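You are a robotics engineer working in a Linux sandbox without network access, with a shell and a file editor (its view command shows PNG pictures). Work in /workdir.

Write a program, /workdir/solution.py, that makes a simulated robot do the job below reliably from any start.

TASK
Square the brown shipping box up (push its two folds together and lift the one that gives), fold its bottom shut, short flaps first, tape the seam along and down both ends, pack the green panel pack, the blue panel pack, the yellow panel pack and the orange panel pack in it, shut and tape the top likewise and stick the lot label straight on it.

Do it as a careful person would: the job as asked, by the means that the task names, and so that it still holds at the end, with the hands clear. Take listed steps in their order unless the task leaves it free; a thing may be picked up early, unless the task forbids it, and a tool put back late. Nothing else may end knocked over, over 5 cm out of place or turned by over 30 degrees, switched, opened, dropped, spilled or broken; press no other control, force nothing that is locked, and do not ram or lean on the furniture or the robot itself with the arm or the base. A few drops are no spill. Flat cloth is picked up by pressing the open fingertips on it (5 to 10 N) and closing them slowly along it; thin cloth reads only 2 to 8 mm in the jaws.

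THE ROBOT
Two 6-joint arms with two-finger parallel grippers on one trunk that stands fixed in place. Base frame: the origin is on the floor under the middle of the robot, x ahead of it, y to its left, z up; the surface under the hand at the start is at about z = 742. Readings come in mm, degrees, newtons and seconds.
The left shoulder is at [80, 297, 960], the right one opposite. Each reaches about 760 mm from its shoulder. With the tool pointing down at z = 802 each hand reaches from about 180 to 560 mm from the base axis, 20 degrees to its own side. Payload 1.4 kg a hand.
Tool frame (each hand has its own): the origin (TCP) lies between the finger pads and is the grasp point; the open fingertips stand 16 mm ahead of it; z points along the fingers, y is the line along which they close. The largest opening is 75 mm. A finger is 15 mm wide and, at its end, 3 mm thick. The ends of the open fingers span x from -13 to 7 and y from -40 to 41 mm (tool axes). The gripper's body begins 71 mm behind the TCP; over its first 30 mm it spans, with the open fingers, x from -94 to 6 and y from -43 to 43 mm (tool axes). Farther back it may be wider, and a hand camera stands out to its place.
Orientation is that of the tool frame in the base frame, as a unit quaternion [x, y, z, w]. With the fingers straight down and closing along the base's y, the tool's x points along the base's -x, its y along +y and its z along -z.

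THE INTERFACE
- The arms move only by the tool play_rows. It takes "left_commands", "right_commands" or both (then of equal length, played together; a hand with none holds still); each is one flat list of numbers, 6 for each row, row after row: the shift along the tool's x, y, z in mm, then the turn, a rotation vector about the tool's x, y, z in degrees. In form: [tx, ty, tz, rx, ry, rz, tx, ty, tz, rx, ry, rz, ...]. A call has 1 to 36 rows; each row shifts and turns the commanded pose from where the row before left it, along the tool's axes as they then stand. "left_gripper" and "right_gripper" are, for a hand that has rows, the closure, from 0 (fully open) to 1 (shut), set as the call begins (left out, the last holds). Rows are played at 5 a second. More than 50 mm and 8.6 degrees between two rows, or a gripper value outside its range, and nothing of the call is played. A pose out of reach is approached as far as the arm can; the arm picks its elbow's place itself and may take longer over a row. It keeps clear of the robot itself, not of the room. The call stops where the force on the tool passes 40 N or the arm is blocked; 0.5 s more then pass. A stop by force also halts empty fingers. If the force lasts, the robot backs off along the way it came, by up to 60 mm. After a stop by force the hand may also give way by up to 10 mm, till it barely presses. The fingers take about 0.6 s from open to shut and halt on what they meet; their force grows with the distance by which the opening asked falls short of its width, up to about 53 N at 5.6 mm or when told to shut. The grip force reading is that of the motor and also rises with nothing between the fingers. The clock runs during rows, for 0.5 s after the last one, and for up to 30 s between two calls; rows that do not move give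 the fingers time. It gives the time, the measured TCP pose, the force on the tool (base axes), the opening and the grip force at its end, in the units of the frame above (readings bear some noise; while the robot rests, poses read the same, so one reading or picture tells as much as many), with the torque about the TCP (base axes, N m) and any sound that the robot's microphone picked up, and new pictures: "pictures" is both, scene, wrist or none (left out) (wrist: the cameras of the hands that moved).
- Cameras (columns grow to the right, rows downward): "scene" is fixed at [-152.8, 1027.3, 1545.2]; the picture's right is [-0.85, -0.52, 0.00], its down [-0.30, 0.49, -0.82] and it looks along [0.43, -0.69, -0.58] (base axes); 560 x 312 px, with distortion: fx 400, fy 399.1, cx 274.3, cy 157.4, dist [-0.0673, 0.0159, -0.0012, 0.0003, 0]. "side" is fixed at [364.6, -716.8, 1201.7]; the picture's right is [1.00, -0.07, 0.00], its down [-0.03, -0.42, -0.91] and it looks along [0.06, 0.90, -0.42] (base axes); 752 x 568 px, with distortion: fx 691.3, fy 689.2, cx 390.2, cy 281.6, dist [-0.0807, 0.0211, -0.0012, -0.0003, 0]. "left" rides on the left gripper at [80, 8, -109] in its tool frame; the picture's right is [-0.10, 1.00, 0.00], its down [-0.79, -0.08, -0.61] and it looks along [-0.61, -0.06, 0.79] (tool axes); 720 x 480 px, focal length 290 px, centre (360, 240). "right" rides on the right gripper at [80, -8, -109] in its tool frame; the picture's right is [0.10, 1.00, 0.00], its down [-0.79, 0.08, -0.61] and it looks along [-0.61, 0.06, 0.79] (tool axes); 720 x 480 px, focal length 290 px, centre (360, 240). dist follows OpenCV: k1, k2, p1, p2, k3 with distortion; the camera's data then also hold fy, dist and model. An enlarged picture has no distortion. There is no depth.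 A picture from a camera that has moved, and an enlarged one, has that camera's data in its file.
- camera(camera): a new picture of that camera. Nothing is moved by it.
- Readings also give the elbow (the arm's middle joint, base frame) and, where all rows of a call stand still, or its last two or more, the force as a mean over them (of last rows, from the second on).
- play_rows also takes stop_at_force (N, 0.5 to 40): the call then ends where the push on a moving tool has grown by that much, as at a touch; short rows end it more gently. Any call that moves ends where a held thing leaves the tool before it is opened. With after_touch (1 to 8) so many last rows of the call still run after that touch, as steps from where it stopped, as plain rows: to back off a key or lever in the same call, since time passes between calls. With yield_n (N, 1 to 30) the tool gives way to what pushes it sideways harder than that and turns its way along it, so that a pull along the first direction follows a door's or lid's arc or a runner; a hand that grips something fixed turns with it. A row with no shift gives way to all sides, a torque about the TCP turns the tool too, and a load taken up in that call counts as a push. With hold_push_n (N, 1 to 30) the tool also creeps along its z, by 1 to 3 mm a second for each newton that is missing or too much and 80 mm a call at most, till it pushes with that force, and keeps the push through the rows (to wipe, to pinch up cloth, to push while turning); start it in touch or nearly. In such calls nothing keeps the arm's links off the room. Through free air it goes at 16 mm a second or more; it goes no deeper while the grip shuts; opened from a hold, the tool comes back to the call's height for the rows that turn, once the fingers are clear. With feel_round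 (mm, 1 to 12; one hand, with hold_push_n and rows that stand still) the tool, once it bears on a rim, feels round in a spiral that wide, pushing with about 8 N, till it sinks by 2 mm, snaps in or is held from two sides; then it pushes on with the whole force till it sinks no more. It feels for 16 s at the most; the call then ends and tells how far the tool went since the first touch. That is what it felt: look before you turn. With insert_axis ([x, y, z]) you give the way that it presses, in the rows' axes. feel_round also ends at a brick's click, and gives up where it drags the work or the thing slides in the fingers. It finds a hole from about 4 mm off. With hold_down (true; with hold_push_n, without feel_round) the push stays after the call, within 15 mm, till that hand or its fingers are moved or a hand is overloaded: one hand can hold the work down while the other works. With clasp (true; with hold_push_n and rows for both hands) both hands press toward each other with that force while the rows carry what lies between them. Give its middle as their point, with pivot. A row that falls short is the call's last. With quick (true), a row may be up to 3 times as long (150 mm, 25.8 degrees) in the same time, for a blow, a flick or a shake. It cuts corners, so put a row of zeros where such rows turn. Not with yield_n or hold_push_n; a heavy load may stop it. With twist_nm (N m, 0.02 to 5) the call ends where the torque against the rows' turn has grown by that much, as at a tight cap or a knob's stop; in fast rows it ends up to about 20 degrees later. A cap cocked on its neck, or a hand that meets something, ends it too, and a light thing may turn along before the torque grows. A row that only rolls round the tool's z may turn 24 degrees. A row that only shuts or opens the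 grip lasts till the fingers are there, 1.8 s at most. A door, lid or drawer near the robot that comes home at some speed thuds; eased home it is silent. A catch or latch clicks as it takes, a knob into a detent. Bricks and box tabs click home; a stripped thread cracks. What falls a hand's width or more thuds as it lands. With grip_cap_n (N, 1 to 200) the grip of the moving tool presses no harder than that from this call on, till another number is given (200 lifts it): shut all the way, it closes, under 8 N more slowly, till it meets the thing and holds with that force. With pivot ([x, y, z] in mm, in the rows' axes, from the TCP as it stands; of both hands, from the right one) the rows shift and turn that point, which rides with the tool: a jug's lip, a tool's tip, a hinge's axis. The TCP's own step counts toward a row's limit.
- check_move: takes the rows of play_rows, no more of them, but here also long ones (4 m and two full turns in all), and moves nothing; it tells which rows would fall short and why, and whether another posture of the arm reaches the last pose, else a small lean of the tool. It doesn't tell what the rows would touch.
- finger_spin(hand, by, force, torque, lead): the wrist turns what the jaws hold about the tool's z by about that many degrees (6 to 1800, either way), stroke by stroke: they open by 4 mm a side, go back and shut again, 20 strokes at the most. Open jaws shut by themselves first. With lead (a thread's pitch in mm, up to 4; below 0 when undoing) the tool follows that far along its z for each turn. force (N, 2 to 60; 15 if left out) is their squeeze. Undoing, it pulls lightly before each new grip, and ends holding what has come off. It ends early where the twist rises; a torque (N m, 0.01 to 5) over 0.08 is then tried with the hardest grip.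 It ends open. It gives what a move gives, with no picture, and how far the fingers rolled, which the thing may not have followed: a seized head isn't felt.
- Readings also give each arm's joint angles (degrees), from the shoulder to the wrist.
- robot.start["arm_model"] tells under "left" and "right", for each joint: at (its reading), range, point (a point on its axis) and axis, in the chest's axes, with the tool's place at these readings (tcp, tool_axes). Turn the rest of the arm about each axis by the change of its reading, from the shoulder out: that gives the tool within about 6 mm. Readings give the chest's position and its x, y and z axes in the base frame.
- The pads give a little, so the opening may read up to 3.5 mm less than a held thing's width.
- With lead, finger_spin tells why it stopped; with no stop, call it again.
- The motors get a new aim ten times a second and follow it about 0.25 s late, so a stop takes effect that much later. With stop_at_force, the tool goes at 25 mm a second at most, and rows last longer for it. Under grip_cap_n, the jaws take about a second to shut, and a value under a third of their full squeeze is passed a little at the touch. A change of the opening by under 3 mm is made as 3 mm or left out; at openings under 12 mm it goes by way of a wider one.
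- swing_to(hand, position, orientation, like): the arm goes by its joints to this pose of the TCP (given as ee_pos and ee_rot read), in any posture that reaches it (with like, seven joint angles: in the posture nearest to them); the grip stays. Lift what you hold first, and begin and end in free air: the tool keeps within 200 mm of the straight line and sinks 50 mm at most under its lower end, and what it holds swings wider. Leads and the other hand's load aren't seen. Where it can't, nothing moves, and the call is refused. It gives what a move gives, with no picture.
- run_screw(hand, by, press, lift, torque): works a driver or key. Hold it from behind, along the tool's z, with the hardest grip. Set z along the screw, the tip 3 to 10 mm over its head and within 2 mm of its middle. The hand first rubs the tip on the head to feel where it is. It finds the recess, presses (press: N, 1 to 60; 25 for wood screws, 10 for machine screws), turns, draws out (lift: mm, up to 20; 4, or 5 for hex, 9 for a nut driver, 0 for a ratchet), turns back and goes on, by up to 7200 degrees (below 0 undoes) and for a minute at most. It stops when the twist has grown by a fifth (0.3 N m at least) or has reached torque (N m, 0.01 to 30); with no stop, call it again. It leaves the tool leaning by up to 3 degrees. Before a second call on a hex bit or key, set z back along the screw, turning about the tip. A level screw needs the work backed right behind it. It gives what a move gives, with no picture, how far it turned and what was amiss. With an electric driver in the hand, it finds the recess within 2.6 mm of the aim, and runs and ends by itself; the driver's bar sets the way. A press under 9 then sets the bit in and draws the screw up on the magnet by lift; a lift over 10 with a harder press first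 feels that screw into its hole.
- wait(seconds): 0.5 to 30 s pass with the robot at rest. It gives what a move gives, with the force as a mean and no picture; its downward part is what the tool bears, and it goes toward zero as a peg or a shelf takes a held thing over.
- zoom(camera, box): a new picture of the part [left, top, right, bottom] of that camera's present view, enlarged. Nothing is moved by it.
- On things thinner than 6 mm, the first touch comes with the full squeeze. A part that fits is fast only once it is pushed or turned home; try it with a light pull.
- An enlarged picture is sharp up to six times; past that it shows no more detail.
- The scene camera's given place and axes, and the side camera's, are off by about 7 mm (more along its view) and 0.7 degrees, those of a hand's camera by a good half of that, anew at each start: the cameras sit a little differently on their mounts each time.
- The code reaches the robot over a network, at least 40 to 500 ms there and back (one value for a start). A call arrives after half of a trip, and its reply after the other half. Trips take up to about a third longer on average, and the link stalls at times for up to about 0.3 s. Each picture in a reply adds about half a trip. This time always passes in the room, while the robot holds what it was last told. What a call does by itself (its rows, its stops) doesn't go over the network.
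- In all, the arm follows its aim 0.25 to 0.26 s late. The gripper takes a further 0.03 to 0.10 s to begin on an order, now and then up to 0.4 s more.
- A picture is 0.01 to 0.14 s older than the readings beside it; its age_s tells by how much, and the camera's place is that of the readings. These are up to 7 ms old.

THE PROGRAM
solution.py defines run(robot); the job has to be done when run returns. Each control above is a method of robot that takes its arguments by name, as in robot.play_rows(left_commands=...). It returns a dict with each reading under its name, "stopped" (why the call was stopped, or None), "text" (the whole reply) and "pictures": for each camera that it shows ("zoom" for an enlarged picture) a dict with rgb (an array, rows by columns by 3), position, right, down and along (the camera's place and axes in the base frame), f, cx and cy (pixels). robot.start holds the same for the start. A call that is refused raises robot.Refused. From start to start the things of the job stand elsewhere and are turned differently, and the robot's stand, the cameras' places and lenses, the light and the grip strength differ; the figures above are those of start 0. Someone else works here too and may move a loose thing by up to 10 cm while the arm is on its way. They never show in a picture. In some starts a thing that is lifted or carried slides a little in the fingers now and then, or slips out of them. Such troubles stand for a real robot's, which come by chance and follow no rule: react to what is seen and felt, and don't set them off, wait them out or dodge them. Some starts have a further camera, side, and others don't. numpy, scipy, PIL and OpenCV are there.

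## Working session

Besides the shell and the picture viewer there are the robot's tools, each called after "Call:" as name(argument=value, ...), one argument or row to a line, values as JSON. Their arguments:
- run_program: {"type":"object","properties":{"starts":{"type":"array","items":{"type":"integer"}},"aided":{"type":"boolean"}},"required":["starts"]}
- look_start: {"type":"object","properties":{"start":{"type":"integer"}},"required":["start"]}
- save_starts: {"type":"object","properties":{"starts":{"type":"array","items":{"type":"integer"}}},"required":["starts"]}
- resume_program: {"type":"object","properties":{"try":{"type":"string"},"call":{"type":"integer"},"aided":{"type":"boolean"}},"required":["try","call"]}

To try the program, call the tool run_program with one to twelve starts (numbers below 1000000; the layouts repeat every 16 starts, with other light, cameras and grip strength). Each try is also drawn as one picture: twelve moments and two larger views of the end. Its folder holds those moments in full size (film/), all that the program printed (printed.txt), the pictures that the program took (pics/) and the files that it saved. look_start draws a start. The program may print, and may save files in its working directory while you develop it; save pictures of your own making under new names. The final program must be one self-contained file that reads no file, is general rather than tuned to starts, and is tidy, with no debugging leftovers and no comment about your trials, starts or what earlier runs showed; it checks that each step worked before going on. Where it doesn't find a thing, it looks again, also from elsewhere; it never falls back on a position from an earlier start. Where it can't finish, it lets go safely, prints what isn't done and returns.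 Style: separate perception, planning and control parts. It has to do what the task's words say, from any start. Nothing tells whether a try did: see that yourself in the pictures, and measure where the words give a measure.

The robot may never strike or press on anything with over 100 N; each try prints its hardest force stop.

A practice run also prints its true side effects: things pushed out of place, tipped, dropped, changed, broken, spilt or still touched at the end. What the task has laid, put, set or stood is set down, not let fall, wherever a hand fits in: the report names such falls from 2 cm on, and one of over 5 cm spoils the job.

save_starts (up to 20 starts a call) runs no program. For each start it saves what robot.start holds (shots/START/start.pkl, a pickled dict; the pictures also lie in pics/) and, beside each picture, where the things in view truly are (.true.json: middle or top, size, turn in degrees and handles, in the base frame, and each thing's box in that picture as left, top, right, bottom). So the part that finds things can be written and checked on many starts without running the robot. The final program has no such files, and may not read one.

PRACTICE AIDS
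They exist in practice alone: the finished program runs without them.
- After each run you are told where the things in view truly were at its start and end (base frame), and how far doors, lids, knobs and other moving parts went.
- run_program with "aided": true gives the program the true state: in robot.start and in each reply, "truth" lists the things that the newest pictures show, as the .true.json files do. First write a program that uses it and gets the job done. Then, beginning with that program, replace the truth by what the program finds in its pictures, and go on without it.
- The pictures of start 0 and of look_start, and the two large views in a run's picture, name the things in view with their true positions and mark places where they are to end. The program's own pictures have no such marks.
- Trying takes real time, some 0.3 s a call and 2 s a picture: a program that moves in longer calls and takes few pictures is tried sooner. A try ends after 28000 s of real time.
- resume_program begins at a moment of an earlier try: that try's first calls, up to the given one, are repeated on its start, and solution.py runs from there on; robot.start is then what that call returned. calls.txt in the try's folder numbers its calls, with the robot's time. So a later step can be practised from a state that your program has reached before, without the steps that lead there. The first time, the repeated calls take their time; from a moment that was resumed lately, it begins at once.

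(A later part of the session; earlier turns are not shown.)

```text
truly, parts that move: brown shipping box back wall turns from 90 (shut) to 0 (open) degrees: 178 at the start, 45 to 178 on the way, 92.6 at the end; brown shipping box back bottom flap turns from 90 (shut) to 0 (open) degrees: 0 at the start, 0 to 90 on the way, 90 at the end; brown shipping box front bottom flap turns from 90 (shut) to 0 (open) degrees: 0 at the start, 0 to 90.4 on the way, 90 at the end; brown shipping box left bottom flap turns from 90 (shut) to 0 (open) degrees: 0 at the start, 0 to 170.2 on the way, 89.7 at the end; brown shipping box left wall turns from 90 (shut) to 0 (open) degrees: 2 at the start, 2 to 135 on the way, 87.4 at the end; brown shipping box back top flap turns from 90 (shut) to 0 (open) degrees: 0 at the start, -0.6 to 90.4 on the way, 90.2 at the end; brown shipping box front top flap turns from 90 (shut) to 0 (open) degrees: 0 at the start, 0 to 90.1 on the way, 90 at the end; brown shipping box left top flap turns from 90 (shut) to 0 (open) degrees: 0 at the start, -0.2 to 98.4 on the way, 89.9 at the end
[606] reached step 16 t 1101.8

start 183: the program ran to its end; ended at 1550 s after 712 calls; force stops 0; side effects: none; picture: runs/107_start183/film.png
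truly, at the start (base frame, mm): brown shipping box middle [363.0, -91.0, 744.0], turned -82.0 degrees; green panel pack middle [317.0, 171.0, 760.0], turned 103.0 degrees; brown shipping box inside top [319.0, -96.0, 820.0], turned -82.0 degrees; blue panel pack middle [550.0, 85.0, 760.0], turned -9.0 degrees; yellow panel pack middle [388.0, -400.0, 761.0], turned 53.0 degrees; orange panel pack middle [596.0, -414.0, 761.0], turned -40.0 degrees; lot label middle [493.0, 214.0, 815.0], turned -74.0 degrees; brown shipping box back wall middle [383.0, -239.0, 753.0], turned to 178.0 degrees (shut 90.0, open 0.0); brown shipping box back bottom flap middle [294.0, -251.0, 753.0], turned to 0.0 degrees (shut 90.0, open 0.0); brown shipping box back top flap middle [471.0, -228.0, 753.0], turned to 0.0 degrees (shut 90.0, open 0.0); brown shipping box front bottom flap middle [275.0, -102.0, 744.0], turned to 0.0 degrees (shut 90.0, open 0.0); brown shipping box left bottom flap middle [274.0, -67.0, 750.0], turned to 0.0 degrees (shut 90.0, open 0.0); brown shipping box left wall middle [358.0, -56.0, 750.0], turned to 2.0 degrees (shut 90.0, open 0.0); brown shipping box front top flap middle [451.0, -79.0, 744.0], turned to 0.0 degrees (shut 90.0, open 0.0); brown shipping box left top flap middle [443.0, -45.0, 750.0], turned to 0.0 degrees (shut 90.0, open 0.0); label feeder middle [529.0, 224.0, 777.0], turned -74.0 degrees
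truly, at the end (base frame, mm): brown shipping box middle [451.0, 71.0, 794.0], turned -46.0 degrees; green panel pack middle [421.0, 42.0, 769.0], turned 133.0 degrees; brown shipping box inside top [396.0, 18.0, 750.0], turned -46.0 degrees; yellow panel pack middle [410.0, 51.0, 809.0], turned -47.0 degrees; orange panel pack middle [365.0, 4.0, 808.0], turned 134.0 degrees; lot label middle [424.0, 39.0, 847.0], turned -136.0 degrees; brown shipping box left wall middle [321.0, 96.0, 794.0], turned to 87.4 degrees (shut 90.0, open 0.0); brown shipping box left top flap middle [348.0, 70.0, 841.0], turned to 89.9 degrees (shut 90.0, open 0.0); red tape gun middle [427.0, -580.0, 769.0], turned -22.0 degrees; brown shipping box back wall middle [345.0, -40.0, 794.0], turned to 92.6 degrees (shut 90.0, open 0.0); brown shipping box front top flap middle [424.0, 44.0, 845.0], turned to 90.0 degrees (shut 90.0, open 0.0); brown shipping box back top flap middle [372.0, -14.0, 845.0], turned to 90.2 degrees (shut 90.0, open 0.0); label feeder middle [529.0, 224.0, 777.0], turned -74.0 degrees; brown shipping box left bottom flap middle [348.0, 70.0, 747.0], turned to 89.7 degrees (shut 90.0, open 0.0); brown shipping box right top flap middle [448.0, -39.0, 839.0], turned to 93.3 degrees (shut 90.0, open 0.0); brown shipping box right wall middle [475.0, -66.0, 794.0], turned to 87.4 degrees (shut 90.0, open 0.0)
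truly, parts that move: brown shipping box back wall turns from 90 (shut) to 0 (open) degrees: 178 at the start, 45 to 178 on the way, 92.6 at the end; brown shipping box back bottom flap turns from 90 (shut) to 0 (open) degrees: 0 at the start, -1.1 to 90.3 on the way, 90 at the end; brown shipping box back top flap turns from 90 (shut) to 0 (open) degrees: 0 at the start, -0.5 to 90.4 on the way, 90.2 at the end; brown shipping box front bottom flap turns from 90 (shut) to 0 (open) degrees: 0 at the start, -1.1 to 90.4 on the way, 90 at the end; brown shipping box left bottom flap turns from 90 (shut) to 0 (open) degrees: 0 at the start, 0 to 169.8 on the way, 89.7 at the end; brown shipping box left wall turns from 90 (shut) to 0 (open) degrees: 2 at the start, 2 to 135 on the way, 87.4 at the end; brown shipping box front top flap turns from 90 (shut) to 0 (open) degrees: 0 at the start, 0 to 90 on the way, 90 at the end; brown shipping box left top flap turns from 90 (shut) to 0 (open) degrees: 0 at the start, -1.4 to 98.3 on the way, 89.9 at the end
[133] Trying again: the grip on the green panel pack missed.
[712] reached step 16 t 1549.5

start 184: the program ran to its end; ended at 1121 s after 590 calls; force stops 0; side effects: none; picture: runs/107_start184/film.png
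truly, at the start (base frame, mm): brown shipping box middle [437.0, -46.0, 744.0], turned -99.0 degrees; green panel pack middle [256.0, 231.0, 760.0], turned 21.0 degrees; brown shipping box inside top [393.0, -39.0, 820.0], turned -99.0 degrees; blue panel pack middle [530.0, 169.0, 760.0], turned -93.0 degrees; yellow panel pack middle [273.0, -317.0, 761.0], turned 0.0 degrees; orange panel pack middle [404.0, -339.0, 760.0], turned 6.0 degrees; lot label middle [460.0, 295.0, 815.0], turned -57.0 degrees; brown shipping box back bottom flap middle [325.0, -179.0, 753.0], turned to 0.0 degrees (shut 90.0, open 0.0); brown shipping box right bottom flap middle [324.0, -215.0, 746.0], turned to -0.0 degrees (shut 90.0, open 0.0); brown shipping box back wall middle [413.0, -194.0, 753.0], turned to 178.0 degrees (shut 90.0, open 0.0); brown shipping box right wall middle [407.0, -229.0, 746.0], turned to 2.0 degrees (shut 90.0, open 0.0); brown shipping box back top flap middle [501.0, -208.0, 753.0], turned to 0.0 degrees (shut 90.0, open 0.0); brown shipping box right top flap middle [491.0, -242.0, 746.0], turned to -0.0 degrees (shut 90.0, open 0.0); brown shipping box front bottom flap middle [349.0, -31.0, 744.0], turned to 0.0 degrees (shut 90.0, open 0.0); brown shipping box left bottom flap middle [359.0, 3.0, 750.0], turned to 0.0 degrees (shut 90.0, open 0.0); brown shipping box left wall middle [443.0, -11.0, 750.0], turned to 2.0 degrees (shut 90.0, open 0.0)
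truly, at the end (base frame, mm): brown shipping box middle [436.0, 14.0, 794.0], turned -49.0 degrees; green panel pack middle [398.0, -13.0, 768.0], turned -49.0 degrees; brown shipping box inside top [378.0, -36.0, 750.0], turned -49.0 degrees; blue panel pack middle [353.0, -54.0, 768.0], turned -50.0 degrees; yellow panel pack middle [394.0, -8.0, 808.0], turned 132.0 degrees; orange panel pack middle [346.0, -48.0, 808.0], turned 131.0 degrees; lot label middle [408.0, -12.0, 847.0], turned -139.0 degrees; red tape gun middle [334.0, -481.0, 769.0], turned -16.0 degrees; label feeder middle [492.0, 315.0, 777.0], turned -57.0 degrees; brown shipping box back top flap middle [353.0, -66.0, 845.0], turned to 90.2 degrees (shut 90.0, open 0.0); brown shipping box back wall middle [324.0, -91.0, 794.0], turned to 92.6 degrees (shut 90.0, open 0.0); brown shipping box right top flap middle [427.0, -95.0, 840.0], turned to 92.3 degrees (shut 90.0, open 0.0); brown shipping box right wall middle [453.0, -123.0, 794.0], turned to 87.4 degrees (shut 90.0, open 0.0); brown shipping box left wall middle [307.0, 47.0, 794.0], turned to 87.4 degrees (shut 90.0, open 0.0); brown shipping box left top flap middle [333.0, 19.0, 841.0], turned to 89.9 degrees (shut 90.0, open 0.0); brown shipping box back bottom flap middle [353.0, -66.0, 744.0], turned to 90.0 degrees (shut 90.0, open 0.0)
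truly, parts that move: brown shipping box back bottom flap turns from 90 (shut) to 0 (open) degrees: 0 at the start, -1.3 to 90.5 on the way, 90 at the end; brown shipping box right bottom flap turns from 90 (shut) to 0 (open) degrees: -0 at the start, -0 to 169.6 on the way, 89.7 at the end; brown shipping box back wall turns from 90 (shut) to 0 (open) degrees: 178 at the start, 45 to 178 on the way, 92.6 at the end; brown shipping box right wall turns from 90 (shut) to 0 (open) degrees: 2 at the start, 2 to 135 on the way, 87.4 at the end; brown shipping box back top flap turns from 90 (shut) to 0 (open) degrees: 0 at the start, -0.5 to 90.4 on the way, 90.2 at the end; brown shipping box right top flap turns from 90 (shut) to 0 (open) degrees: -0 at the start, -0 to 169.3 on the way, 92.3 at the end; brown shipping box front bottom flap turns from 90 (shut) to 0 (open) degrees: 0 at the start, -1.1 to 90.5 on the way, 90 at the end; brown shipping box left bottom flap turns from 90 (shut) to 0 (open) degrees: 0 at the start, 0 to 169.6 on the way, 89.7 at the end
[590] reached step 16 t 1121.2

start 185: the program ran to its end; ended at 1194 s after 637 calls; force stops 0; side effects: none; picture: runs/107_start185/film.png
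truly, at the start (base frame, mm): brown shipping box middle [378.0, 112.0, 744.0], turned -80.0 degrees; green panel pack middle [378.0, 298.0, 760.0], turned 1.0 degrees; brown shipping box inside top [334.0, 104.0, 820.0], turned -80.0 degrees; blue panel pack middle [230.0, 365.0, 760.0], turned -111.0 degrees; yellow panel pack middle [317.0, -218.0, 761.0], turned 102.0 degrees; orange panel pack middle [486.0, -202.0, 761.0], turned 139.0 degrees; lot label middle [366.0, 445.0, 815.0], turned -122.0 degrees; brown shipping box back bottom flap middle [318.0, -51.0, 753.0], turned to 0.0 degrees (shut 90.0, open 0.0); label feeder middle [398.0, 425.0, 777.0], turned -122.0 degrees; brown shipping box right bottom flap middle [328.0, -85.0, 746.0], turned to -0.0 degrees (shut 90.0, open 0.0); brown shipping box back wall middle [405.0, -35.0, 753.0], turned to 178.0 degrees (shut 90.0, open 0.0); brown shipping box front bottom flap middle [290.0, 96.0, 744.0], turned to 0.0 degrees (shut 90.0, open 0.0); brown shipping box right wall middle [412.0, -70.0, 746.0], turned to 2.0 degrees (shut 90.0, open 0.0); brown shipping box left bottom flap middle [288.0, 131.0, 750.0], turned to 0.0 degrees (shut 90.0, open 0.0); brown shipping box left wall middle [371.0, 147.0, 750.0], turned to 2.0 degrees (shut 90.0, open 0.0); brown shipping box left top flap middle [455.0, 162.0, 750.0], turned to 0.0 degrees (shut 90.0, open 0.0)
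truly, at the end (base frame, mm): brown shipping box middle [470.0, 50.0, 794.0], turned -48.0 degrees; green panel pack middle [433.0, 22.0, 767.0], turned -47.0 degrees; brown shipping box inside top [413.0, -1.0, 750.0], turned -48.0 degrees; yellow panel pack middle [430.0, 34.0, 808.0], turned -47.0 degrees; orange panel pack middle [382.0, -10.0, 808.0], turned -49.0 degrees; lot label middle [442.0, 21.0, 847.0], turned -138.0 degrees; label feeder middle [398.0, 425.0, 777.0], turned -122.0 degrees; red tape gun middle [469.0, -356.0, 769.0], turned 1.0 degrees; brown shipping box left wall middle [340.0, 80.0, 794.0], turned to 87.4 degrees (shut 90.0, open 0.0); brown shipping box left top flap middle [367.0, 52.0, 841.0], turned to 89.9 degrees (shut 90.0, open 0.0); brown shipping box back wall middle [360.0, -57.0, 794.0], turned to 92.6 degrees (shut 90.0, open 0.0); brown shipping box back top flap middle [388.0, -32.0, 845.0], turned to 90.2 degrees (shut 90.0, open 0.0); brown shipping box right top flap middle [463.0, -59.0, 840.0], turned to 92.3 degrees (shut 90.0, open 0.0); brown shipping box right wall middle [489.0, -87.0, 794.0], turned to 87.4 degrees (shut 90.0, open 0.0); brown shipping box left bottom flap middle [367.0, 52.0, 747.0], turned to 89.7 degrees (shut 90.0, open 0.0); brown shipping box front top flap middle [441.0, 25.0, 845.0], turned to 90.2 degrees (shut 90.0, open 0.0)
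truly, parts that move: brown shipping box back bottom flap turns from 90 (shut) to 0 (open) degrees: 0 at the start, 0 to 90.3 on the way, 90 at the end; brown shipping box right bottom flap turns from 90 (shut) to 0 (open) degrees: -0 at the start, -0 to 169.8 on the way, 89.7 at the end; brown shipping box back wall turns from 90 (shut) to 0 (open) degrees: 178 at the start, 45 to 178 on the way, 92.6 at the end; brown shipping box front bottom flap turns from 90 (shut) to 0 (open) degrees: 0 at the start, 0 to 90.4 on the way, 90 at the end; brown shipping box right wall turns from 90 (shut) to 0 (open) degrees: 2 at the start, 2 to 135 on the way, 87.4 at the end; brown shipping box left bottom flap turns from 90 (shut) to 0 (open) degrees: 0 at the start, 0 to 170.1 on the way, 89.7 at the end; brown shipping box left wall turns from 90 (shut) to 0 (open) degrees: 2 at the start, 2 to 135 on the way, 87.4 at the end; brown shipping box left top flap turns from 90 (shut) to 0 (open) degrees: 0 at the start, -0.9 to 98.4 on the way, 89.9 at the end
[637] reached step 16 t 1194.1

start 186: the program ran to its end; ended at 1274 s after 646 calls; force stops 0; side effects: none; picture: runs/107_start186/film.png
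truly, at the start (base frame, mm): brown shipping box middle [486.0, 90.0, 744.0], turned -81.0 degrees; green panel pack middle [336.0, 258.0, 761.0], turned 88.0 degrees; brown shipping box inside top [442.0, 83.0, 820.0], turned -81.0 degrees; blue panel pack middle [649.0, 292.0, 760.0], turned 0.0 degrees; yellow panel pack middle [384.0, -229.0, 761.0], turned -80.0 degrees; orange panel pack middle [565.0, -235.0, 760.0], turned 22.0 degrees; lot label middle [537.0, 397.0, 815.0], turned -48.0 degrees; brown shipping box back bottom flap middle [421.0, -71.0, 753.0], turned to 0.0 degrees (shut 90.0, open 0.0); brown shipping box right bottom flap middle [430.0, -106.0, 746.0], turned to -0.0 degrees (shut 90.0, open 0.0); brown shipping box front bottom flap middle [398.0, 77.0, 744.0], turned to 0.0 degrees (shut 90.0, open 0.0); brown shipping box left bottom flap middle [396.0, 112.0, 750.0], turned to 0.0 degrees (shut 90.0, open 0.0); brown shipping box back wall middle [509.0, -58.0, 753.0], turned to 178.0 degrees (shut 90.0, open 0.0); brown shipping box left wall middle [480.0, 125.0, 750.0], turned to 2.0 degrees (shut 90.0, open 0.0); brown shipping box back top flap middle [596.0, -44.0, 753.0], turned to 0.0 degrees (shut 90.0, open 0.0); brown shipping box left top flap middle [564.0, 138.0, 750.0], turned to 0.0 degrees (shut 90.0, open 0.0); brown shipping box front top flap middle [573.0, 104.0, 744.0], turned to 0.0 degrees (shut 90.0, open 0.0)
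truly, at the end (base frame, mm): brown shipping box middle [480.0, 42.0, 794.0], turned -48.0 degrees; green panel pack middle [442.0, 12.0, 768.0], turned 131.0 degrees; brown shipping box inside top [423.0, -9.0, 750.0], turned -48.0 degrees; blue panel pack middle [396.0, -29.0, 768.0], turned 130.0 degrees; yellow panel pack middle [442.0, 23.0, 808.0], turned 132.0 degrees; orange panel pack middle [392.0, -18.0, 808.0], turned 132.0 degrees; lot label middle [451.0, 13.0, 847.0], turned -138.0 degrees; brown shipping box left wall middle [351.0, 72.0, 794.0], turned to 87.4 degrees (shut 90.0, open 0.0); brown shipping box left top flap middle [377.0, 44.0, 841.0], turned to 89.9 degrees (shut 90.0, open 0.0); brown shipping box back wall middle [370.0, -65.0, 794.0], turned to 92.6 degrees (shut 90.0, open 0.0); brown shipping box back top flap middle [399.0, -40.0, 845.0], turned to 90.2 degrees (shut 90.0, open 0.0); red tape gun middle [524.0, -372.0, 769.0], turned 10.0 degrees; brown shipping box right top flap middle [473.0, -68.0, 839.0], turned to 92.5 degrees (shut 90.0, open 0.0); label feeder middle [565.0, 422.0, 777.0], turned -48.0 degrees; brown shipping box right wall middle [500.0, -95.0, 794.0], turned to 87.4 degrees (shut 90.0, open 0.0); brown shipping box left bottom flap middle [377.0, 44.0, 747.0], turned to 89.7 degrees (shut 90.0, open 0.0)
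truly, parts that move: brown shipping box back bottom flap turns from 90 (shut) to 0 (open) degrees: 0 at the start, -0.4 to 90.5 on the way, 90 at the end; brown shipping box right bottom flap turns from 90 (shut) to 0 (open) degrees: -0 at the start, -0 to 169.1 on the way, 89.7 at the end; brown shipping box front bottom flap turns from 90 (shut) to 0 (open) degrees: 0 at the start, -0.4 to 90.6 on the way, 90 at the end; brown shipping box left bottom flap turns from 90 (shut) to 0 (open) degrees: 0 at the start, 0 to 169.1 on the way, 89.7 at the end; brown shipping box back wall turns from 90 (shut) to 0 (open) degrees: 178 at the start, 45 to 178 on the way, 92.6 at the end; brown shipping box left wall turns from 90 (shut) to 0 (open) degrees: 2 at the start, 2 to 135 on the way, 87.4 at the end; brown shipping box back top flap turns from 90 (shut) to 0 (open) degrees: 0 at the start, -0.9 to 90.4 on the way, 90.2 at the end; brown shipping box left top flap turns from 90 (shut) to 0 (open) degrees: 0 at the start, -1.5 to 98.3 on the way, 89.9 at the end
[646] reached step 16 t 1274.0

start 187: the program ran to its end; ended at 1176 s after 689 calls; force stops 0; side effects: none; picture: runs/107_start187/film.png
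truly, at the start (base frame, mm): brown shipping box middle [466.0, 58.0, 744.0], turned -82.0 degrees; green panel pack middle [588.0, 227.0, 761.0], turned 160.0 degrees; brown shipping box inside top [421.0, 52.0, 820.0], turned -82.0 degrees; blue panel pack middle [382.0, 225.0, 761.0], turned -95.0 degrees; yellow panel pack middle [414.0, -270.0, 761.0], turned -153.0 degrees; orange panel pack middle [543.0, -287.0, 760.0], turned 8.0 degrees; lot label middle [452.0, 391.0, 815.0], turned -83.0 degrees; brown shipping box back bottom flap middle [399.0, -103.0, 753.0], turned to 0.0 degrees (shut 90.0, open 0.0); brown shipping box back wall middle [487.0, -90.0, 753.0], turned to 178.0 degrees (shut 90.0, open 0.0); brown shipping box front bottom flap middle [378.0, 45.0, 744.0], turned to 0.0 degrees (shut 90.0, open 0.0); brown shipping box right wall middle [492.0, -125.0, 746.0], turned to 2.0 degrees (shut 90.0, open 0.0); brown shipping box left bottom flap middle [376.0, 81.0, 750.0], turned to 0.0 degrees (shut 90.0, open 0.0); brown shipping box left wall middle [461.0, 93.0, 750.0], turned to 2.0 degrees (shut 90.0, open 0.0); brown shipping box back top flap middle [575.0, -78.0, 753.0], turned to 0.0 degrees (shut 90.0, open 0.0); brown shipping box front top flap middle [553.0, 70.0, 744.0], turned to 0.0 degrees (shut 90.0, open 0.0); brown shipping box left top flap middle [545.0, 105.0, 750.0], turned to 0.0 degrees (shut 90.0, open 0.0)
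truly, at the end (base frame, mm): brown shipping box middle [449.0, 18.0, 794.0], turned -48.0 degrees; green panel pack middle [413.0, -10.0, 768.0], turned 131.0 degrees; brown shipping box inside top [392.0, -33.0, 750.0], turned -48.0 degrees; blue panel pack middle [372.0, -53.0, 769.0], turned -50.0 degrees; yellow panel pack middle [409.0, -2.0, 808.0], turned -48.0 degrees; orange panel pack middle [359.0, -44.0, 809.0], turned 131.0 degrees; lot label middle [423.0, -14.0, 847.0], turned -139.0 degrees; label feeder middle [490.0, 396.0, 777.0], turned -84.0 degrees; brown shipping box back wall middle [339.0, -89.0, 794.0], turned to 92.6 degrees (shut 90.0, open 0.0); brown shipping box back top flap middle [368.0, -64.0, 845.0], turned to 90.2 degrees (shut 90.0, open 0.0); brown shipping box right top flap middle [442.0, -92.0, 840.0], turned to 91.9 degrees (shut 90.0, open 0.0); brown shipping box left wall middle [320.0, 48.0, 794.0], turned to 87.4 degrees (shut 90.0, open 0.0); brown shipping box left top flap middle [346.0, 20.0, 841.0], turned to 89.9 degrees (shut 90.0, open 0.0); brown shipping box right wall middle [469.0, -119.0, 794.0], turned to 87.4 degrees (shut 90.0, open 0.0); brown shipping box back bottom flap middle [368.0, -64.0, 744.0], turned to 90.0 degrees (shut 90.0, open 0.0); brown shipping box front top flap middle [421.0, -8.0, 845.0], turned to 90.0 degrees (shut 90.0, open 0.0)
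truly, parts that move: brown shipping box back bottom flap turns from 90 (shut) to 0 (open) degrees: 0 at the start, 0 to 90.4 on the way, 90 at the end; brown shipping box back wall turns from 90 (shut) to 0 (open) degrees: 178 at the start, 45 to 178 on the way, 92.6 at the end; brown shipping box front bottom flap turns from 90 (shut) to 0 (open) degrees: 0 at the start, 0 to 90.4 on the way, 90 at the end; brown shipping box right wall turns from 90 (shut) to 0 (open) degrees: 2 at the start, 2 to 135 on the way, 87.4 at the end; brown shipping box left bottom flap turns from 90 (shut) to 0 (open) degrees: 0 at the start, 0 to 170.2 on the way, 89.7 at the end; brown shipping box left wall turns from 90 (shut) to 0 (open) degrees: 2 at the start, 2 to 135 on the way, 87.4 at the end; brown shipping box back top flap turns from 90 (shut) to 0 (open) degrees: 0 at the start, -2.3 to 90.4 on the way, 90.2 at the end; brown shipping box front top flap turns from 90 (shut) to 0 (open) degrees: 0 at the start, -1.5 to 90 on the way, 90 at the end
[322] Trying again: a move was stopped in row 8 (left hand): the held thing left the tool.
[323] Trying again: a move was stopped in row 1 (left hand): the held thing left the tool.
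[689] reached step 16 t 1176.4

start 188: the program ran to its end; ended at 804 s after 592 calls; force stops 0; side effects: none; picture: runs/107_start188/film.png
truly, at the start (base frame, mm): brown shipping box middle [527.0, 34.0, 744.0], turned -84.0 degrees; green panel pack middle [349.0, 292.0, 760.0], turned 102.0 degrees; brown shipping box inside top [483.0, 29.0, 820.0], turned -84.0 degrees; blue panel pack middle [572.0, 258.0, 760.0], turned 172.0 degrees; yellow panel pack middle [340.0, -277.0, 761.0], turned -80.0 degrees; orange panel pack middle [516.0, -301.0, 761.0], turned -119.0 degrees; lot label middle [495.0, 386.0, 815.0], turned -100.0 degrees; brown shipping box back bottom flap middle [454.0, -124.0, 753.0], turned to 0.0 degrees (shut 90.0, open 0.0); brown shipping box right bottom flap middle [462.0, -159.0, 746.0], turned to -0.0 degrees (shut 90.0, open 0.0); brown shipping box front bottom flap middle [439.0, 25.0, 744.0], turned to 0.0 degrees (shut 90.0, open 0.0); brown shipping box left bottom flap middle [439.0, 60.0, 750.0], turned to 0.0 degrees (shut 90.0, open 0.0); brown shipping box back wall middle [543.0, -115.0, 753.0], turned to 178.0 degrees (shut 90.0, open 0.0); brown shipping box right wall middle [546.0, -150.0, 746.0], turned to 2.0 degrees (shut 90.0, open 0.0); brown shipping box left wall middle [523.0, 69.0, 750.0], turned to 2.0 degrees (shut 90.0, open 0.0); brown shipping box back top flap middle [631.0, -106.0, 753.0], turned to 0.0 degrees (shut 90.0, open 0.0); brown shipping box right top flap middle [631.0, -141.0, 746.0], turned to -0.0 degrees (shut 90.0, open 0.0)
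truly, at the end (base frame, mm): brown shipping box middle [432.0, 157.0, 763.0], turned -84.0 degrees; green panel pack middle [349.0, 292.0, 760.0], turned 102.0 degrees; brown shipping box inside top [389.0, 138.0, 839.0], turned -84.0 degrees; blue panel pack middle [361.0, 439.0, 760.0], turned 160.0 degrees; yellow panel pack middle [340.0, -277.0, 761.0], turned -80.0 degrees; orange panel pack middle [516.0, -301.0, 761.0], turned -119.0 degrees; lot label middle [495.0, 386.0, 815.0], turned -100.0 degrees; brown shipping box left bottom flap middle [343.0, 181.0, 795.0], turned to 0.1 degrees (shut 90.0, open 0.0); brown shipping box front bottom flap middle [343.0, 147.0, 764.0], turned to 0.9 degrees (shut 90.0, open 0.0); brown shipping box left wall middle [428.0, 190.0, 796.0], turned to 17.1 degrees (shut 90.0, open 0.0); brown shipping box back bottom flap middle [360.0, -2.0, 785.0], turned to 0.0 degrees (shut 90.0, open 0.0); brown shipping box right bottom flap middle [367.0, -35.0, 753.0], turned to 1.0 degrees (shut 90.0, open 0.0); brown shipping box back wall middle [448.0, 8.0, 785.0], turned to 162.9 degrees (shut 90.0, open 0.0); brown shipping box left top flap middle [512.0, 200.0, 796.0], turned to 0.0 degrees (shut 90.0, open 0.0); brown shipping box right wall middle [452.0, -25.0, 753.0], turned to 17.1 degrees (shut 90.0, open 0.0); brown shipping box front top flap middle [520.0, 167.0, 763.0], turned to 0.3 degrees (shut 90.0, open 0.0)
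truly, parts that move: brown shipping box back bottom flap turns from 90 (shut) to 0 (open) degrees: 0 at the start, 0 to 0 on the way, 0 at the end; brown shipping box right bottom flap turns from 90 (shut) to 0 (open) degrees: -0 at the start, -0 to 1.2 on the way, 1 at the end; brown shipping box front bottom flap turns from 90 (shut) to 0 (open) degrees: 0 at the start, 0 to 1 on the way, 0.9 at the end; brown shipping box left bottom flap turns from 90 (shut) to 0 (open) degrees: 0 at the start, 0 to 0.1 on the way, 0.1 at the end; brown shipping box back wall turns from 90 (shut) to 0 (open) degrees: 178 at the start, 108.1 to 178 on the way, 162.9 at the end; brown shipping box right wall turns from 90 (shut) to 0 (open) degrees: 2 at the start, 2 to 71.9 on the way, 17.1 at the end; brown shipping box left wall turns from 90 (shut) to 0 (open) degrees: 2 at the start, 2 to 71.9 on the way, 17.1 at the end; brown shipping box back top flap turns from 90 (shut) to 0 (open) degrees: 0 at the start, 0 to 0 on the way, -0 at the end
[207] Trying again: the box is not to be seen.
[284] Trying again: the box is not to be seen.
[361] Trying again: the box is not to be seen.
[438] Trying again: the box is not to be seen.
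[515] Trying again: the box is not to be seen.
[592] EXC step 1 Setback('the box is not to be seen')
[592] ['run:2734', 'persist:1961', 'square:2224', 'see_box:2053', 'find:2034']

start 189: the program ran to its end; ended at 1126 s after 602 calls; force stops 0; side effects: none; picture: runs/107_start189/film.png
truly, at the start (base frame, mm): brown shipping box middle [308.0, 2.0, 744.0], turned -82.0 degrees; green panel pack middle [425.0, 203.0, 760.0], turned -175.0 degrees; brown shipping box inside top [264.0, -4.0, 820.0], turned -82.0 degrees; blue panel pack middle [295.0, 290.0, 760.0], turned -140.0 degrees; yellow panel pack middle [317.0, -313.0, 761.0], turned -169.0 degrees; orange panel pack middle [472.0, -334.0, 760.0], turned -2.0 degrees; lot label middle [400.0, 327.0, 815.0], turned -69.0 degrees; brown shipping box back wall middle [329.0, -146.0, 753.0], turned to 178.0 degrees (shut 90.0, open 0.0); brown shipping box back bottom flap middle [241.0, -159.0, 753.0], turned to 0.0 degrees (shut 90.0, open 0.0); brown shipping box right wall middle [334.0, -181.0, 746.0], turned to 2.0 degrees (shut 90.0, open 0.0); brown shipping box back top flap middle [417.0, -134.0, 753.0], turned to 0.0 degrees (shut 90.0, open 0.0); brown shipping box right bottom flap middle [250.0, -193.0, 746.0], turned to -0.0 degrees (shut 90.0, open 0.0); brown shipping box right top flap middle [418.0, -169.0, 746.0], turned to -0.0 degrees (shut 90.0, open 0.0); brown shipping box front bottom flap middle [220.0, -10.0, 744.0], turned to 0.0 degrees (shut 90.0, open 0.0); brown shipping box left wall middle [303.0, 37.0, 750.0], turned to 2.0 degrees (shut 90.0, open 0.0); brown shipping box front top flap middle [396.0, 15.0, 744.0], turned to 0.0 degrees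 (shut 90.0, open 0.0)
truly, at the end (base frame, mm): brown shipping box middle [450.0, 37.0, 794.0], turned -49.0 degrees; green panel pack middle [415.0, 6.0, 769.0], turned 130.0 degrees; brown shipping box inside top [392.0, -13.0, 750.0], turned -49.0 degrees; blue panel pack middle [370.0, -35.0, 769.0], turned -49.0 degrees; yellow panel pack middle [408.0, 19.0, 809.0], turned -49.0 degrees; orange panel pack middle [360.0, -22.0, 809.0], turned 130.0 degrees; lot label middle [368.0, -41.0, 847.0], turned -139.0 degrees; label feeder middle [436.0, 340.0, 777.0], turned -69.0 degrees; red tape gun middle [391.0, -494.0, 769.0], turned -20.0 degrees; brown shipping box left wall middle [321.0, 69.0, 794.0], turned to 87.4 degrees (shut 90.0, open 0.0); brown shipping box left top flap middle [347.0, 41.0, 841.0], turned to 90.0 degrees (shut 90.0, open 0.0); brown shipping box back wall middle [339.0, -69.0, 794.0], turned to 92.6 degrees (shut 90.0, open 0.0); brown shipping box back top flap middle [368.0, -44.0, 845.0], turned to 90.3 degrees (shut 90.0, open 0.0); brown shipping box right top flap middle [442.0, -72.0, 840.0], turned to 92.1 degrees (shut 90.0, open 0.0); brown shipping box right wall middle [468.0, -100.0, 794.0], turned to 87.4 degrees (shut 90.0, open 0.0); brown shipping box front top flap middle [422.0, 12.0, 845.0], turned to 90.3 degrees (shut 90.0, open 0.0)
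truly, parts that move: brown shipping box back wall turns from 90 (shut) to 0 (open) degrees: 178 at the start, 45 to 178 on the way, 92.6 at the end; brown shipping box back bottom flap turns from 90 (shut) to 0 (open) degrees: 0 at the start, -1.5 to 90.5 on the way, 90 at the end; brown shipping box right wall turns from 90 (shut) to 0 (open) degrees: 2 at the start, 2 to 135 on the way, 87.4 at the end; brown shipping box back top flap turns from 90 (shut) to 0 (open) degrees: 0 at the start, -0.6 to 90.4 on the way, 90.3 at the end; brown shipping box right bottom flap turns from 90 (shut) to 0 (open) degrees: -0 at the start, -0 to 170.1 on the way, 89.7 at the end; brown shipping box right top flap turns from 90 (shut) to 0 (open) degrees: -0 at the start, -0.1 to 169.5 on the way, 92.1 at the end; brown shipping box front bottom flap turns from 90 (shut) to 0 (open) degrees: 0 at the start, -1.2 to 90.5 on the way, 90.3 at the end; brown shipping box left wall turns from 90 (shut) to 0 (open) degrees: 2 at the start, 2 to 135 on the way, 87.4 at the end
[602] reached step 16 t 1125.8

start 190: the program ran to its end; ended at 1163 s after 665 calls; force stops 0; side effects: none; picture: runs/107_start190/film.png
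truly, at the start (base frame, mm): brown shipping box middle [438.0, -23.0, 744.0], turned -88.0 degrees; green panel pack middle [441.0, 373.0, 760.0], turned -5.0 degrees; brown shipping box inside top [393.0, -24.0, 820.0], turned -88.0 degrees; blue panel pack middle [459.0, 195.0, 760.0], turned 31.0 degrees; yellow panel pack middle [414.0, -341.0, 760.0], turned -29.0 degrees; orange panel pack middle [530.0, -349.0, 760.0], turned -29.0 degrees; lot label middle [544.0, 323.0, 815.0], turned -84.0 degrees; brown shipping box back bottom flap middle [354.0, -175.0, 753.0], turned to 0.0 degrees (shut 90.0, open 0.0); brown shipping box front bottom flap middle [349.0, -25.0, 744.0], turned to 0.0 degrees (shut 90.0, open 0.0); brown shipping box left bottom flap middle [352.0, 10.0, 750.0], turned to 0.0 degrees (shut 90.0, open 0.0); brown shipping box right bottom flap middle [359.0, -210.0, 746.0], turned to -0.0 degrees (shut 90.0, open 0.0); brown shipping box back wall middle [443.0, -172.0, 753.0], turned to 178.0 degrees (shut 90.0, open 0.0); brown shipping box left wall middle [437.0, 12.0, 750.0], turned to 2.0 degrees (shut 90.0, open 0.0); brown shipping box back top flap middle [532.0, -170.0, 753.0], turned to 0.0 degrees (shut 90.0, open 0.0); brown shipping box front top flap middle [527.0, -20.0, 744.0], turned to 0.0 degrees (shut 90.0, open 0.0); brown shipping box left top flap middle [522.0, 15.0, 750.0], turned to 0.0 degrees (shut 90.0, open 0.0)
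truly, at the end (base frame, mm): brown shipping box middle [449.0, 21.0, 794.0], turned -48.0 degrees; green panel pack middle [413.0, -7.0, 768.0], turned -48.0 degrees; brown shipping box inside top [392.0, -30.0, 750.0], turned -48.0 degrees; blue panel pack middle [368.0, -49.0, 768.0], turned -48.0 degrees; yellow panel pack middle [409.0, 0.0, 808.0], turned 133.0 degrees; orange panel pack middle [361.0, -41.0, 808.0], turned 132.0 degrees; lot label middle [423.0, -7.0, 847.0], turned -138.0 degrees; brown shipping box back wall middle [339.0, -86.0, 794.0], turned to 92.6 degrees (shut 90.0, open 0.0); brown shipping box back top flap middle [368.0, -61.0, 845.0], turned to 90.2 degrees (shut 90.0, open 0.0); brown shipping box right top flap middle [442.0, -88.0, 840.0], turned to 91.7 degrees (shut 90.0, open 0.0); brown shipping box left wall middle [319.0, 51.0, 794.0], turned to 87.4 degrees (shut 90.0, open 0.0); brown shipping box left top flap middle [346.0, 23.0, 841.0], turned to 89.9 degrees (shut 90.0, open 0.0); red tape gun middle [487.0, -503.0, 769.0], turned -16.0 degrees; brown shipping box right wall middle [469.0, -116.0, 794.0], turned to 87.4 degrees (shut 90.0, open 0.0); label feeder middle [582.0, 328.0, 777.0], turned -84.0 degrees; brown shipping box back bottom flap middle [368.0, -61.0, 744.0], turned to 90.0 degrees (shut 90.0, open 0.0)
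truly, parts that move: brown shipping box back bottom flap turns from 90 (shut) to 0 (open) degrees: 0 at the start, -1.5 to 90.4 on the way, 90 at the end; brown shipping box front bottom flap turns from 90 (shut) to 0 (open) degrees: 0 at the start, -1.5 to 90.5 on the way, 90 at the end; brown shipping box left bottom flap turns from 90 (shut) to 0 (open) degrees: 0 at the start, 0 to 169.2 on the way, 89.7 at the end; brown shipping box right bottom flap turns from 90 (shut) to 0 (open) degrees: -0 at the start, -0 to 168.7 on the way, 89.7 at the end; brown shipping box back wall turns from 90 (shut) to 0 (open) degrees: 178 at the start, 45 to 178 on the way, 92.6 at the end; brown shipping box left wall turns from 90 (shut) to 0 (open) degrees: 2 at the start, 2 to 135 on the way, 87.4 at the end; brown shipping box back top flap turns from 90 (shut) to 0 (open) degrees: 0 at the start, -1 to 90.4 on the way, 90.2 at the end; brown shipping box front top flap turns from 90 (shut) to 0 (open) degrees: 0 at the start, 0 to 90.1 on the way, 90.1 at the end
[665] reached step 16 t 1163.4

start 191: the program ran to its end; ended at 1223 s after 711 calls; force stops 0; side effects: none; picture: runs/107_start191/film.png
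truly, at the start (base frame, mm): brown shipping box middle [482.0, 4.0, 744.0], turned -103.0 degrees; green panel pack middle [311.0, 184.0, 761.0], turned -165.0 degrees; brown shipping box inside top [438.0, 14.0, 820.0], turned -103.0 degrees; blue panel pack middle [280.0, 266.0, 760.0], turned 12.0 degrees; yellow panel pack middle [301.0, -319.0, 760.0], turned -15.0 degrees; orange panel pack middle [608.0, -293.0, 760.0], turned 13.0 degrees; lot label middle [381.0, 371.0, 815.0], turned -75.0 degrees; brown shipping box back bottom flap middle [361.0, -122.0, 753.0], turned to 0.0 degrees (shut 90.0, open 0.0); brown shipping box right bottom flap middle [357.0, -157.0, 746.0], turned to -0.0 degrees (shut 90.0, open 0.0); brown shipping box left bottom flap middle [407.0, 57.0, 750.0], turned to 0.0 degrees (shut 90.0, open 0.0); brown shipping box back wall middle [447.0, -142.0, 753.0], turned to 178.0 degrees (shut 90.0, open 0.0); brown shipping box right wall middle [439.0, -177.0, 746.0], turned to 2.0 degrees (shut 90.0, open 0.0); brown shipping box front bottom flap middle [395.0, 24.0, 744.0], turned to 0.0 degrees (shut 90.0, open 0.0); brown shipping box left wall middle [490.0, 38.0, 750.0], turned to 2.0 degrees (shut 90.0, open 0.0); label feeder middle [417.0, 381.0, 777.0], turned -75.0 degrees; brown shipping box back top flap middle [534.0, -163.0, 753.0], turned to 0.0 degrees (shut 90.0, open 0.0)
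truly, at the end (base frame, mm): brown shipping box middle [447.0, 20.0, 794.0], turned -49.0 degrees; green panel pack middle [410.0, -7.0, 768.0], turned 131.0 degrees; brown shipping box inside top [389.0, -30.0, 750.0], turned -49.0 degrees; blue panel pack middle [366.0, -45.0, 768.0], turned -50.0 degrees; yellow panel pack middle [406.0, 0.0, 808.0], turned 131.0 degrees; orange panel pack middle [358.0, -42.0, 808.0], turned 131.0 degrees; lot label middle [415.0, -16.0, 847.0], turned -140.0 degrees; label feeder middle [417.0, 381.0, 777.0], turned -75.0 degrees; red tape gun middle [436.0, -436.0, 769.0], turned 0.0 degrees; brown shipping box back wall middle [335.0, -85.0, 794.0], turned to 92.6 degrees (shut 90.0, open 0.0); brown shipping box back top flap middle [364.0, -60.0, 845.0], turned to 90.2 degrees (shut 90.0, open 0.0); brown shipping box right top flap middle [438.0, -90.0, 840.0], turned to 92.0 degrees (shut 90.0, open 0.0); brown shipping box left wall middle [318.0, 52.0, 794.0], turned to 87.4 degrees (shut 90.0, open 0.0); brown shipping box left top flap middle [344.0, 24.0, 841.0], turned to 89.9 degrees (shut 90.0, open 0.0); brown shipping box right wall middle [465.0, -117.0, 794.0], turned to 87.4 degrees (shut 90.0, open 0.0); brown shipping box back bottom flap middle [364.0, -60.0, 744.0], turned to 90.0 degrees (shut 90.0, open 0.0)
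truly, parts that move: brown shipping box back bottom flap turns from 90 (shut) to 0 (open) degrees: 0 at the start, 0 to 90.2 on the way, 90 at the end; brown shipping box right bottom flap turns from 90 (shut) to 0 (open) degrees: -0 at the start, -0 to 169.8 on the way, 89.7 at the end; brown shipping box left bottom flap turns from 90 (shut) to 0 (open) degrees: 0 at the start, 0 to 169.5 on the way, 89.7 at the end; brown shipping box back wall turns from 90 (shut) to 0 (open) degrees: 178 at the start, 45 to 178 on the way, 92.6 at the end; brown shipping box right wall turns from 90 (shut) to 0 (open) degrees: 2 at the start, 2 to 135 on the way, 87.4 at the end; brown shipping box front bottom flap turns from 90 (shut) to 0 (open) degrees: 0 at the start, 0 to 90.4 on the way, 90 at the end; brown shipping box left wall turns from 90 (shut) to 0 (open) degrees: 2 at the start, 2 to 135 on the way, 87.4 at the end; brown shipping box back top flap turns from 90 (shut) to 0 (open) degrees: 0 at the start, -0.9 to 90.4 on the way, 90.2 at the end
[371] Trying again: a move was stopped in row 1 (right hand): the held thing left the tool.
[554] Trying again: a move was stopped in row 28 (right hand): the held thing left the tool.
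[711] reached step 16 t 1222.5
```

```bash
cd /workdir; python3 tools/tr.py 107 188 @1 140 -h -t box | cut -c1-210 | tail -52
```

```text
       see box [524.9  38.  740.9] -83.7 [1.9] share 0.99 doubt 0.7
46 96s lay_sleeve_out>perform>confirm_box    
       conf [525.1  37.3 742.5] -83.6 [1.5] share 1.0 doubt 0.52
47 106s square>lay_sleeve_out>perform LR  l[437,102,767] F[-1,1,5] w0.0 r[441,-121,772] F[-1,0,4] w0.0 box(470,46,744)y-88 t0 w2 B0/-0/0/0 T0/-0/0/0
48 108s square>lay_sleeve_out>perform LR  l[430,105,801] F[0,0,0] w0.0 r[431,-124,805] F[1,0,-1] w0.0 box(470,46,744)y-89 t0 w2 B0/-0/0/0 T0/-0/0/0
52 112s lay_sleeve_out>see_box>watch_box    
       see box [467.6  49.7 741.5] -88.8 [2.] share 0.95 doubt 0.66
57 120s square>part_folds>confirm_box    
       conf [466.4  46.6 743.6] -88.0 [1.1] share 1.0 doubt 0.87
59 125s square>part_folds>feel_height R  r[469,-54,770] F[0,1,4] w0.0 
       ov right -1.31
60 127s square>part_folds>feel_height R  r[470,-231,787] F[-3,1,0] w0.0 box(470,45,744)y-89 t0 w2 B0/-0/0/0 T0/-0/0/0
64 132s square>part_folds LR  l[462,179,756] F[-4,3,2] w0.0 r[471,-218,763] F[0,0,0] w0.0 box(470,47,744)y-89 t0 w2 B0/-0/0/0 T0/-0/0/0
65 134s square>part_folds LR  l[462,178,757] F[-1,9,2] w0.0 r[469,-204,768] F[-1,-2,0] w0.0 box(470,62,744)y-89 t0 w2 B0/-0/0/0 T0/-0/0/0
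       ov left -9.88 | ov right 16.69
66 139s square>part_folds LR  l[462,177,757] F[-1,11,1] w0.0 r[465,-164,844] F[3,0,-1] w0.0 
       ov left -9.74 | ov right 38.33
67 141s square>part_folds LR  l[464,155,771] F[-1,0,0] w0.0 r[464,-126,881] F[-2,0,-1] w0.0 box(470,49,744)y-89 t0 w2 B0/-0/0/0 T0/-0/0/0
68 146s square>part_folds LR  l[465,170,764] F[-3,-2,3] w0.0 r[471,-227,796] F[0,0,1] w0.0 box(471,59,744)y-89 t0 w2 B0/-0/0/0 T0/-0/0/0
69 147s square>part_folds LR  l[463,179,795] F[0,1,-2] w0.0 r[469,-226,831] F[2,-1,-2] w0.0 box(471,60,744)y-89 t0 w2 B0/-0/0/0 T0/-0/0/0
73 152s square>see_box>watch_box    
       see box [466.8  65.8 741.5] -88.9 [1.8] share 0.97 doubt 0.67 | need grip the blue panel pack 5.62
76 157s move_pack>take_pack>take    
       see blue [569.5 259.5 780. ] 171.9 [] share 1.0 doubt 1.1
85 168s take_pack>take>check_load    
       load True [ 7.5 -0.2 -6.5]
86 170s move_pack>take_pack>take L  l[564,259,822] F[-1,0,-2] w45.4 
       need put the blue panel pack aside 20.0
89 176s move_pack>set_down>check_load    
       load True [ 7.3 -0.2 -7.4]
96 183s move_pack>set_down>let_lie    
       see blue [360.6 440.1 780.8] 159.7 [] share 1.0 doubt 1.05
101 192s square>part_folds>confirm_box    
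       conf [466.1  60.9 744. ] -88.7 [1.2] share 1.0 doubt 0.79
103 198s square>part_folds>feel_height R  r[468,-37,770] F[-2,1,3] w0.0 
       ov right -1.19
108 205s square>part_folds LR  l[464,183,756] F[-1,1,1] w0.0 r[470,-202,764] F[-1,-1,1] w0.0 box(471,63,744)y-89 t0 w2 B0/-0/0/0 T0/-0/0/0
109 207s square>part_folds LR  l[464,181,757] F[1,4,0] w0.0 r[471,-199,765] F[0,-4,-1] w0.0 box(471,64,744)y-89 t0 w2 B0/-0/0/0 T0/-0/0/0
       ov left 3.82 | ov right 3.34
110 212s square>part_folds LR  l[464,180,757] F[0,9,0] w0.0 r[470,-190,834] F[4,-10,1] w0.0 box(471,67,765)y-89 t11 w2 B0/-0/0/0 T0/-0/0/0
       ov left 3.56 | ov right -8.13
111 213s square>part_folds LR  l[464,180,757] F[-1,10,0] w0.0 r[471,-188,837] F[0,-12,2] w0.0 box(471,67,765)y-89 t11 w3 B0/-0/0/0 T0/-0/0/0
       ov left 3.71 | ov right -7.18
112 215s square>part_folds LR  l[463,177,757] F[0,14,1] w0.0 r[469,-154,868] F[0,-12,8] w0.0 box(470,63,744)y-89 t0 w48 B-0/-0/1/-0 T-0/-0/0/0
       ov left 5.72 | ov right 31.99
113 218s square>part_folds LR  l[463,186,757] F[0,3,-1] w0.0 r[466,-124,889] F[2,-5,4] w0.0 box(469,67,745)y-89 t1 w61 B-0/-0/1/-0 T-0/-0/0/0
114 222s square>part_folds LR  l[463,192,756] F[-2,0,2] w0.0 r[471,-211,796] F[-1,0,0] w0.0 box(469,66,744)y-89 t0 w20 B-0/-0/1/-0 T-0/-0/-0/0
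116 225s face>go>travel L  l[415,85,945] F[2,0,0] w74.9 box(469,66,744)y-89 t0 w20 B-0/-0/1/-0 T-0/-0/-0/-0
119 228s square>see_box>watch_box    
       see box [465.8  69.6 742.9] -88.6 [19.3] share 0.92 doubt 0.69
123 235s square>raise_fold>confirm_box    
...
```

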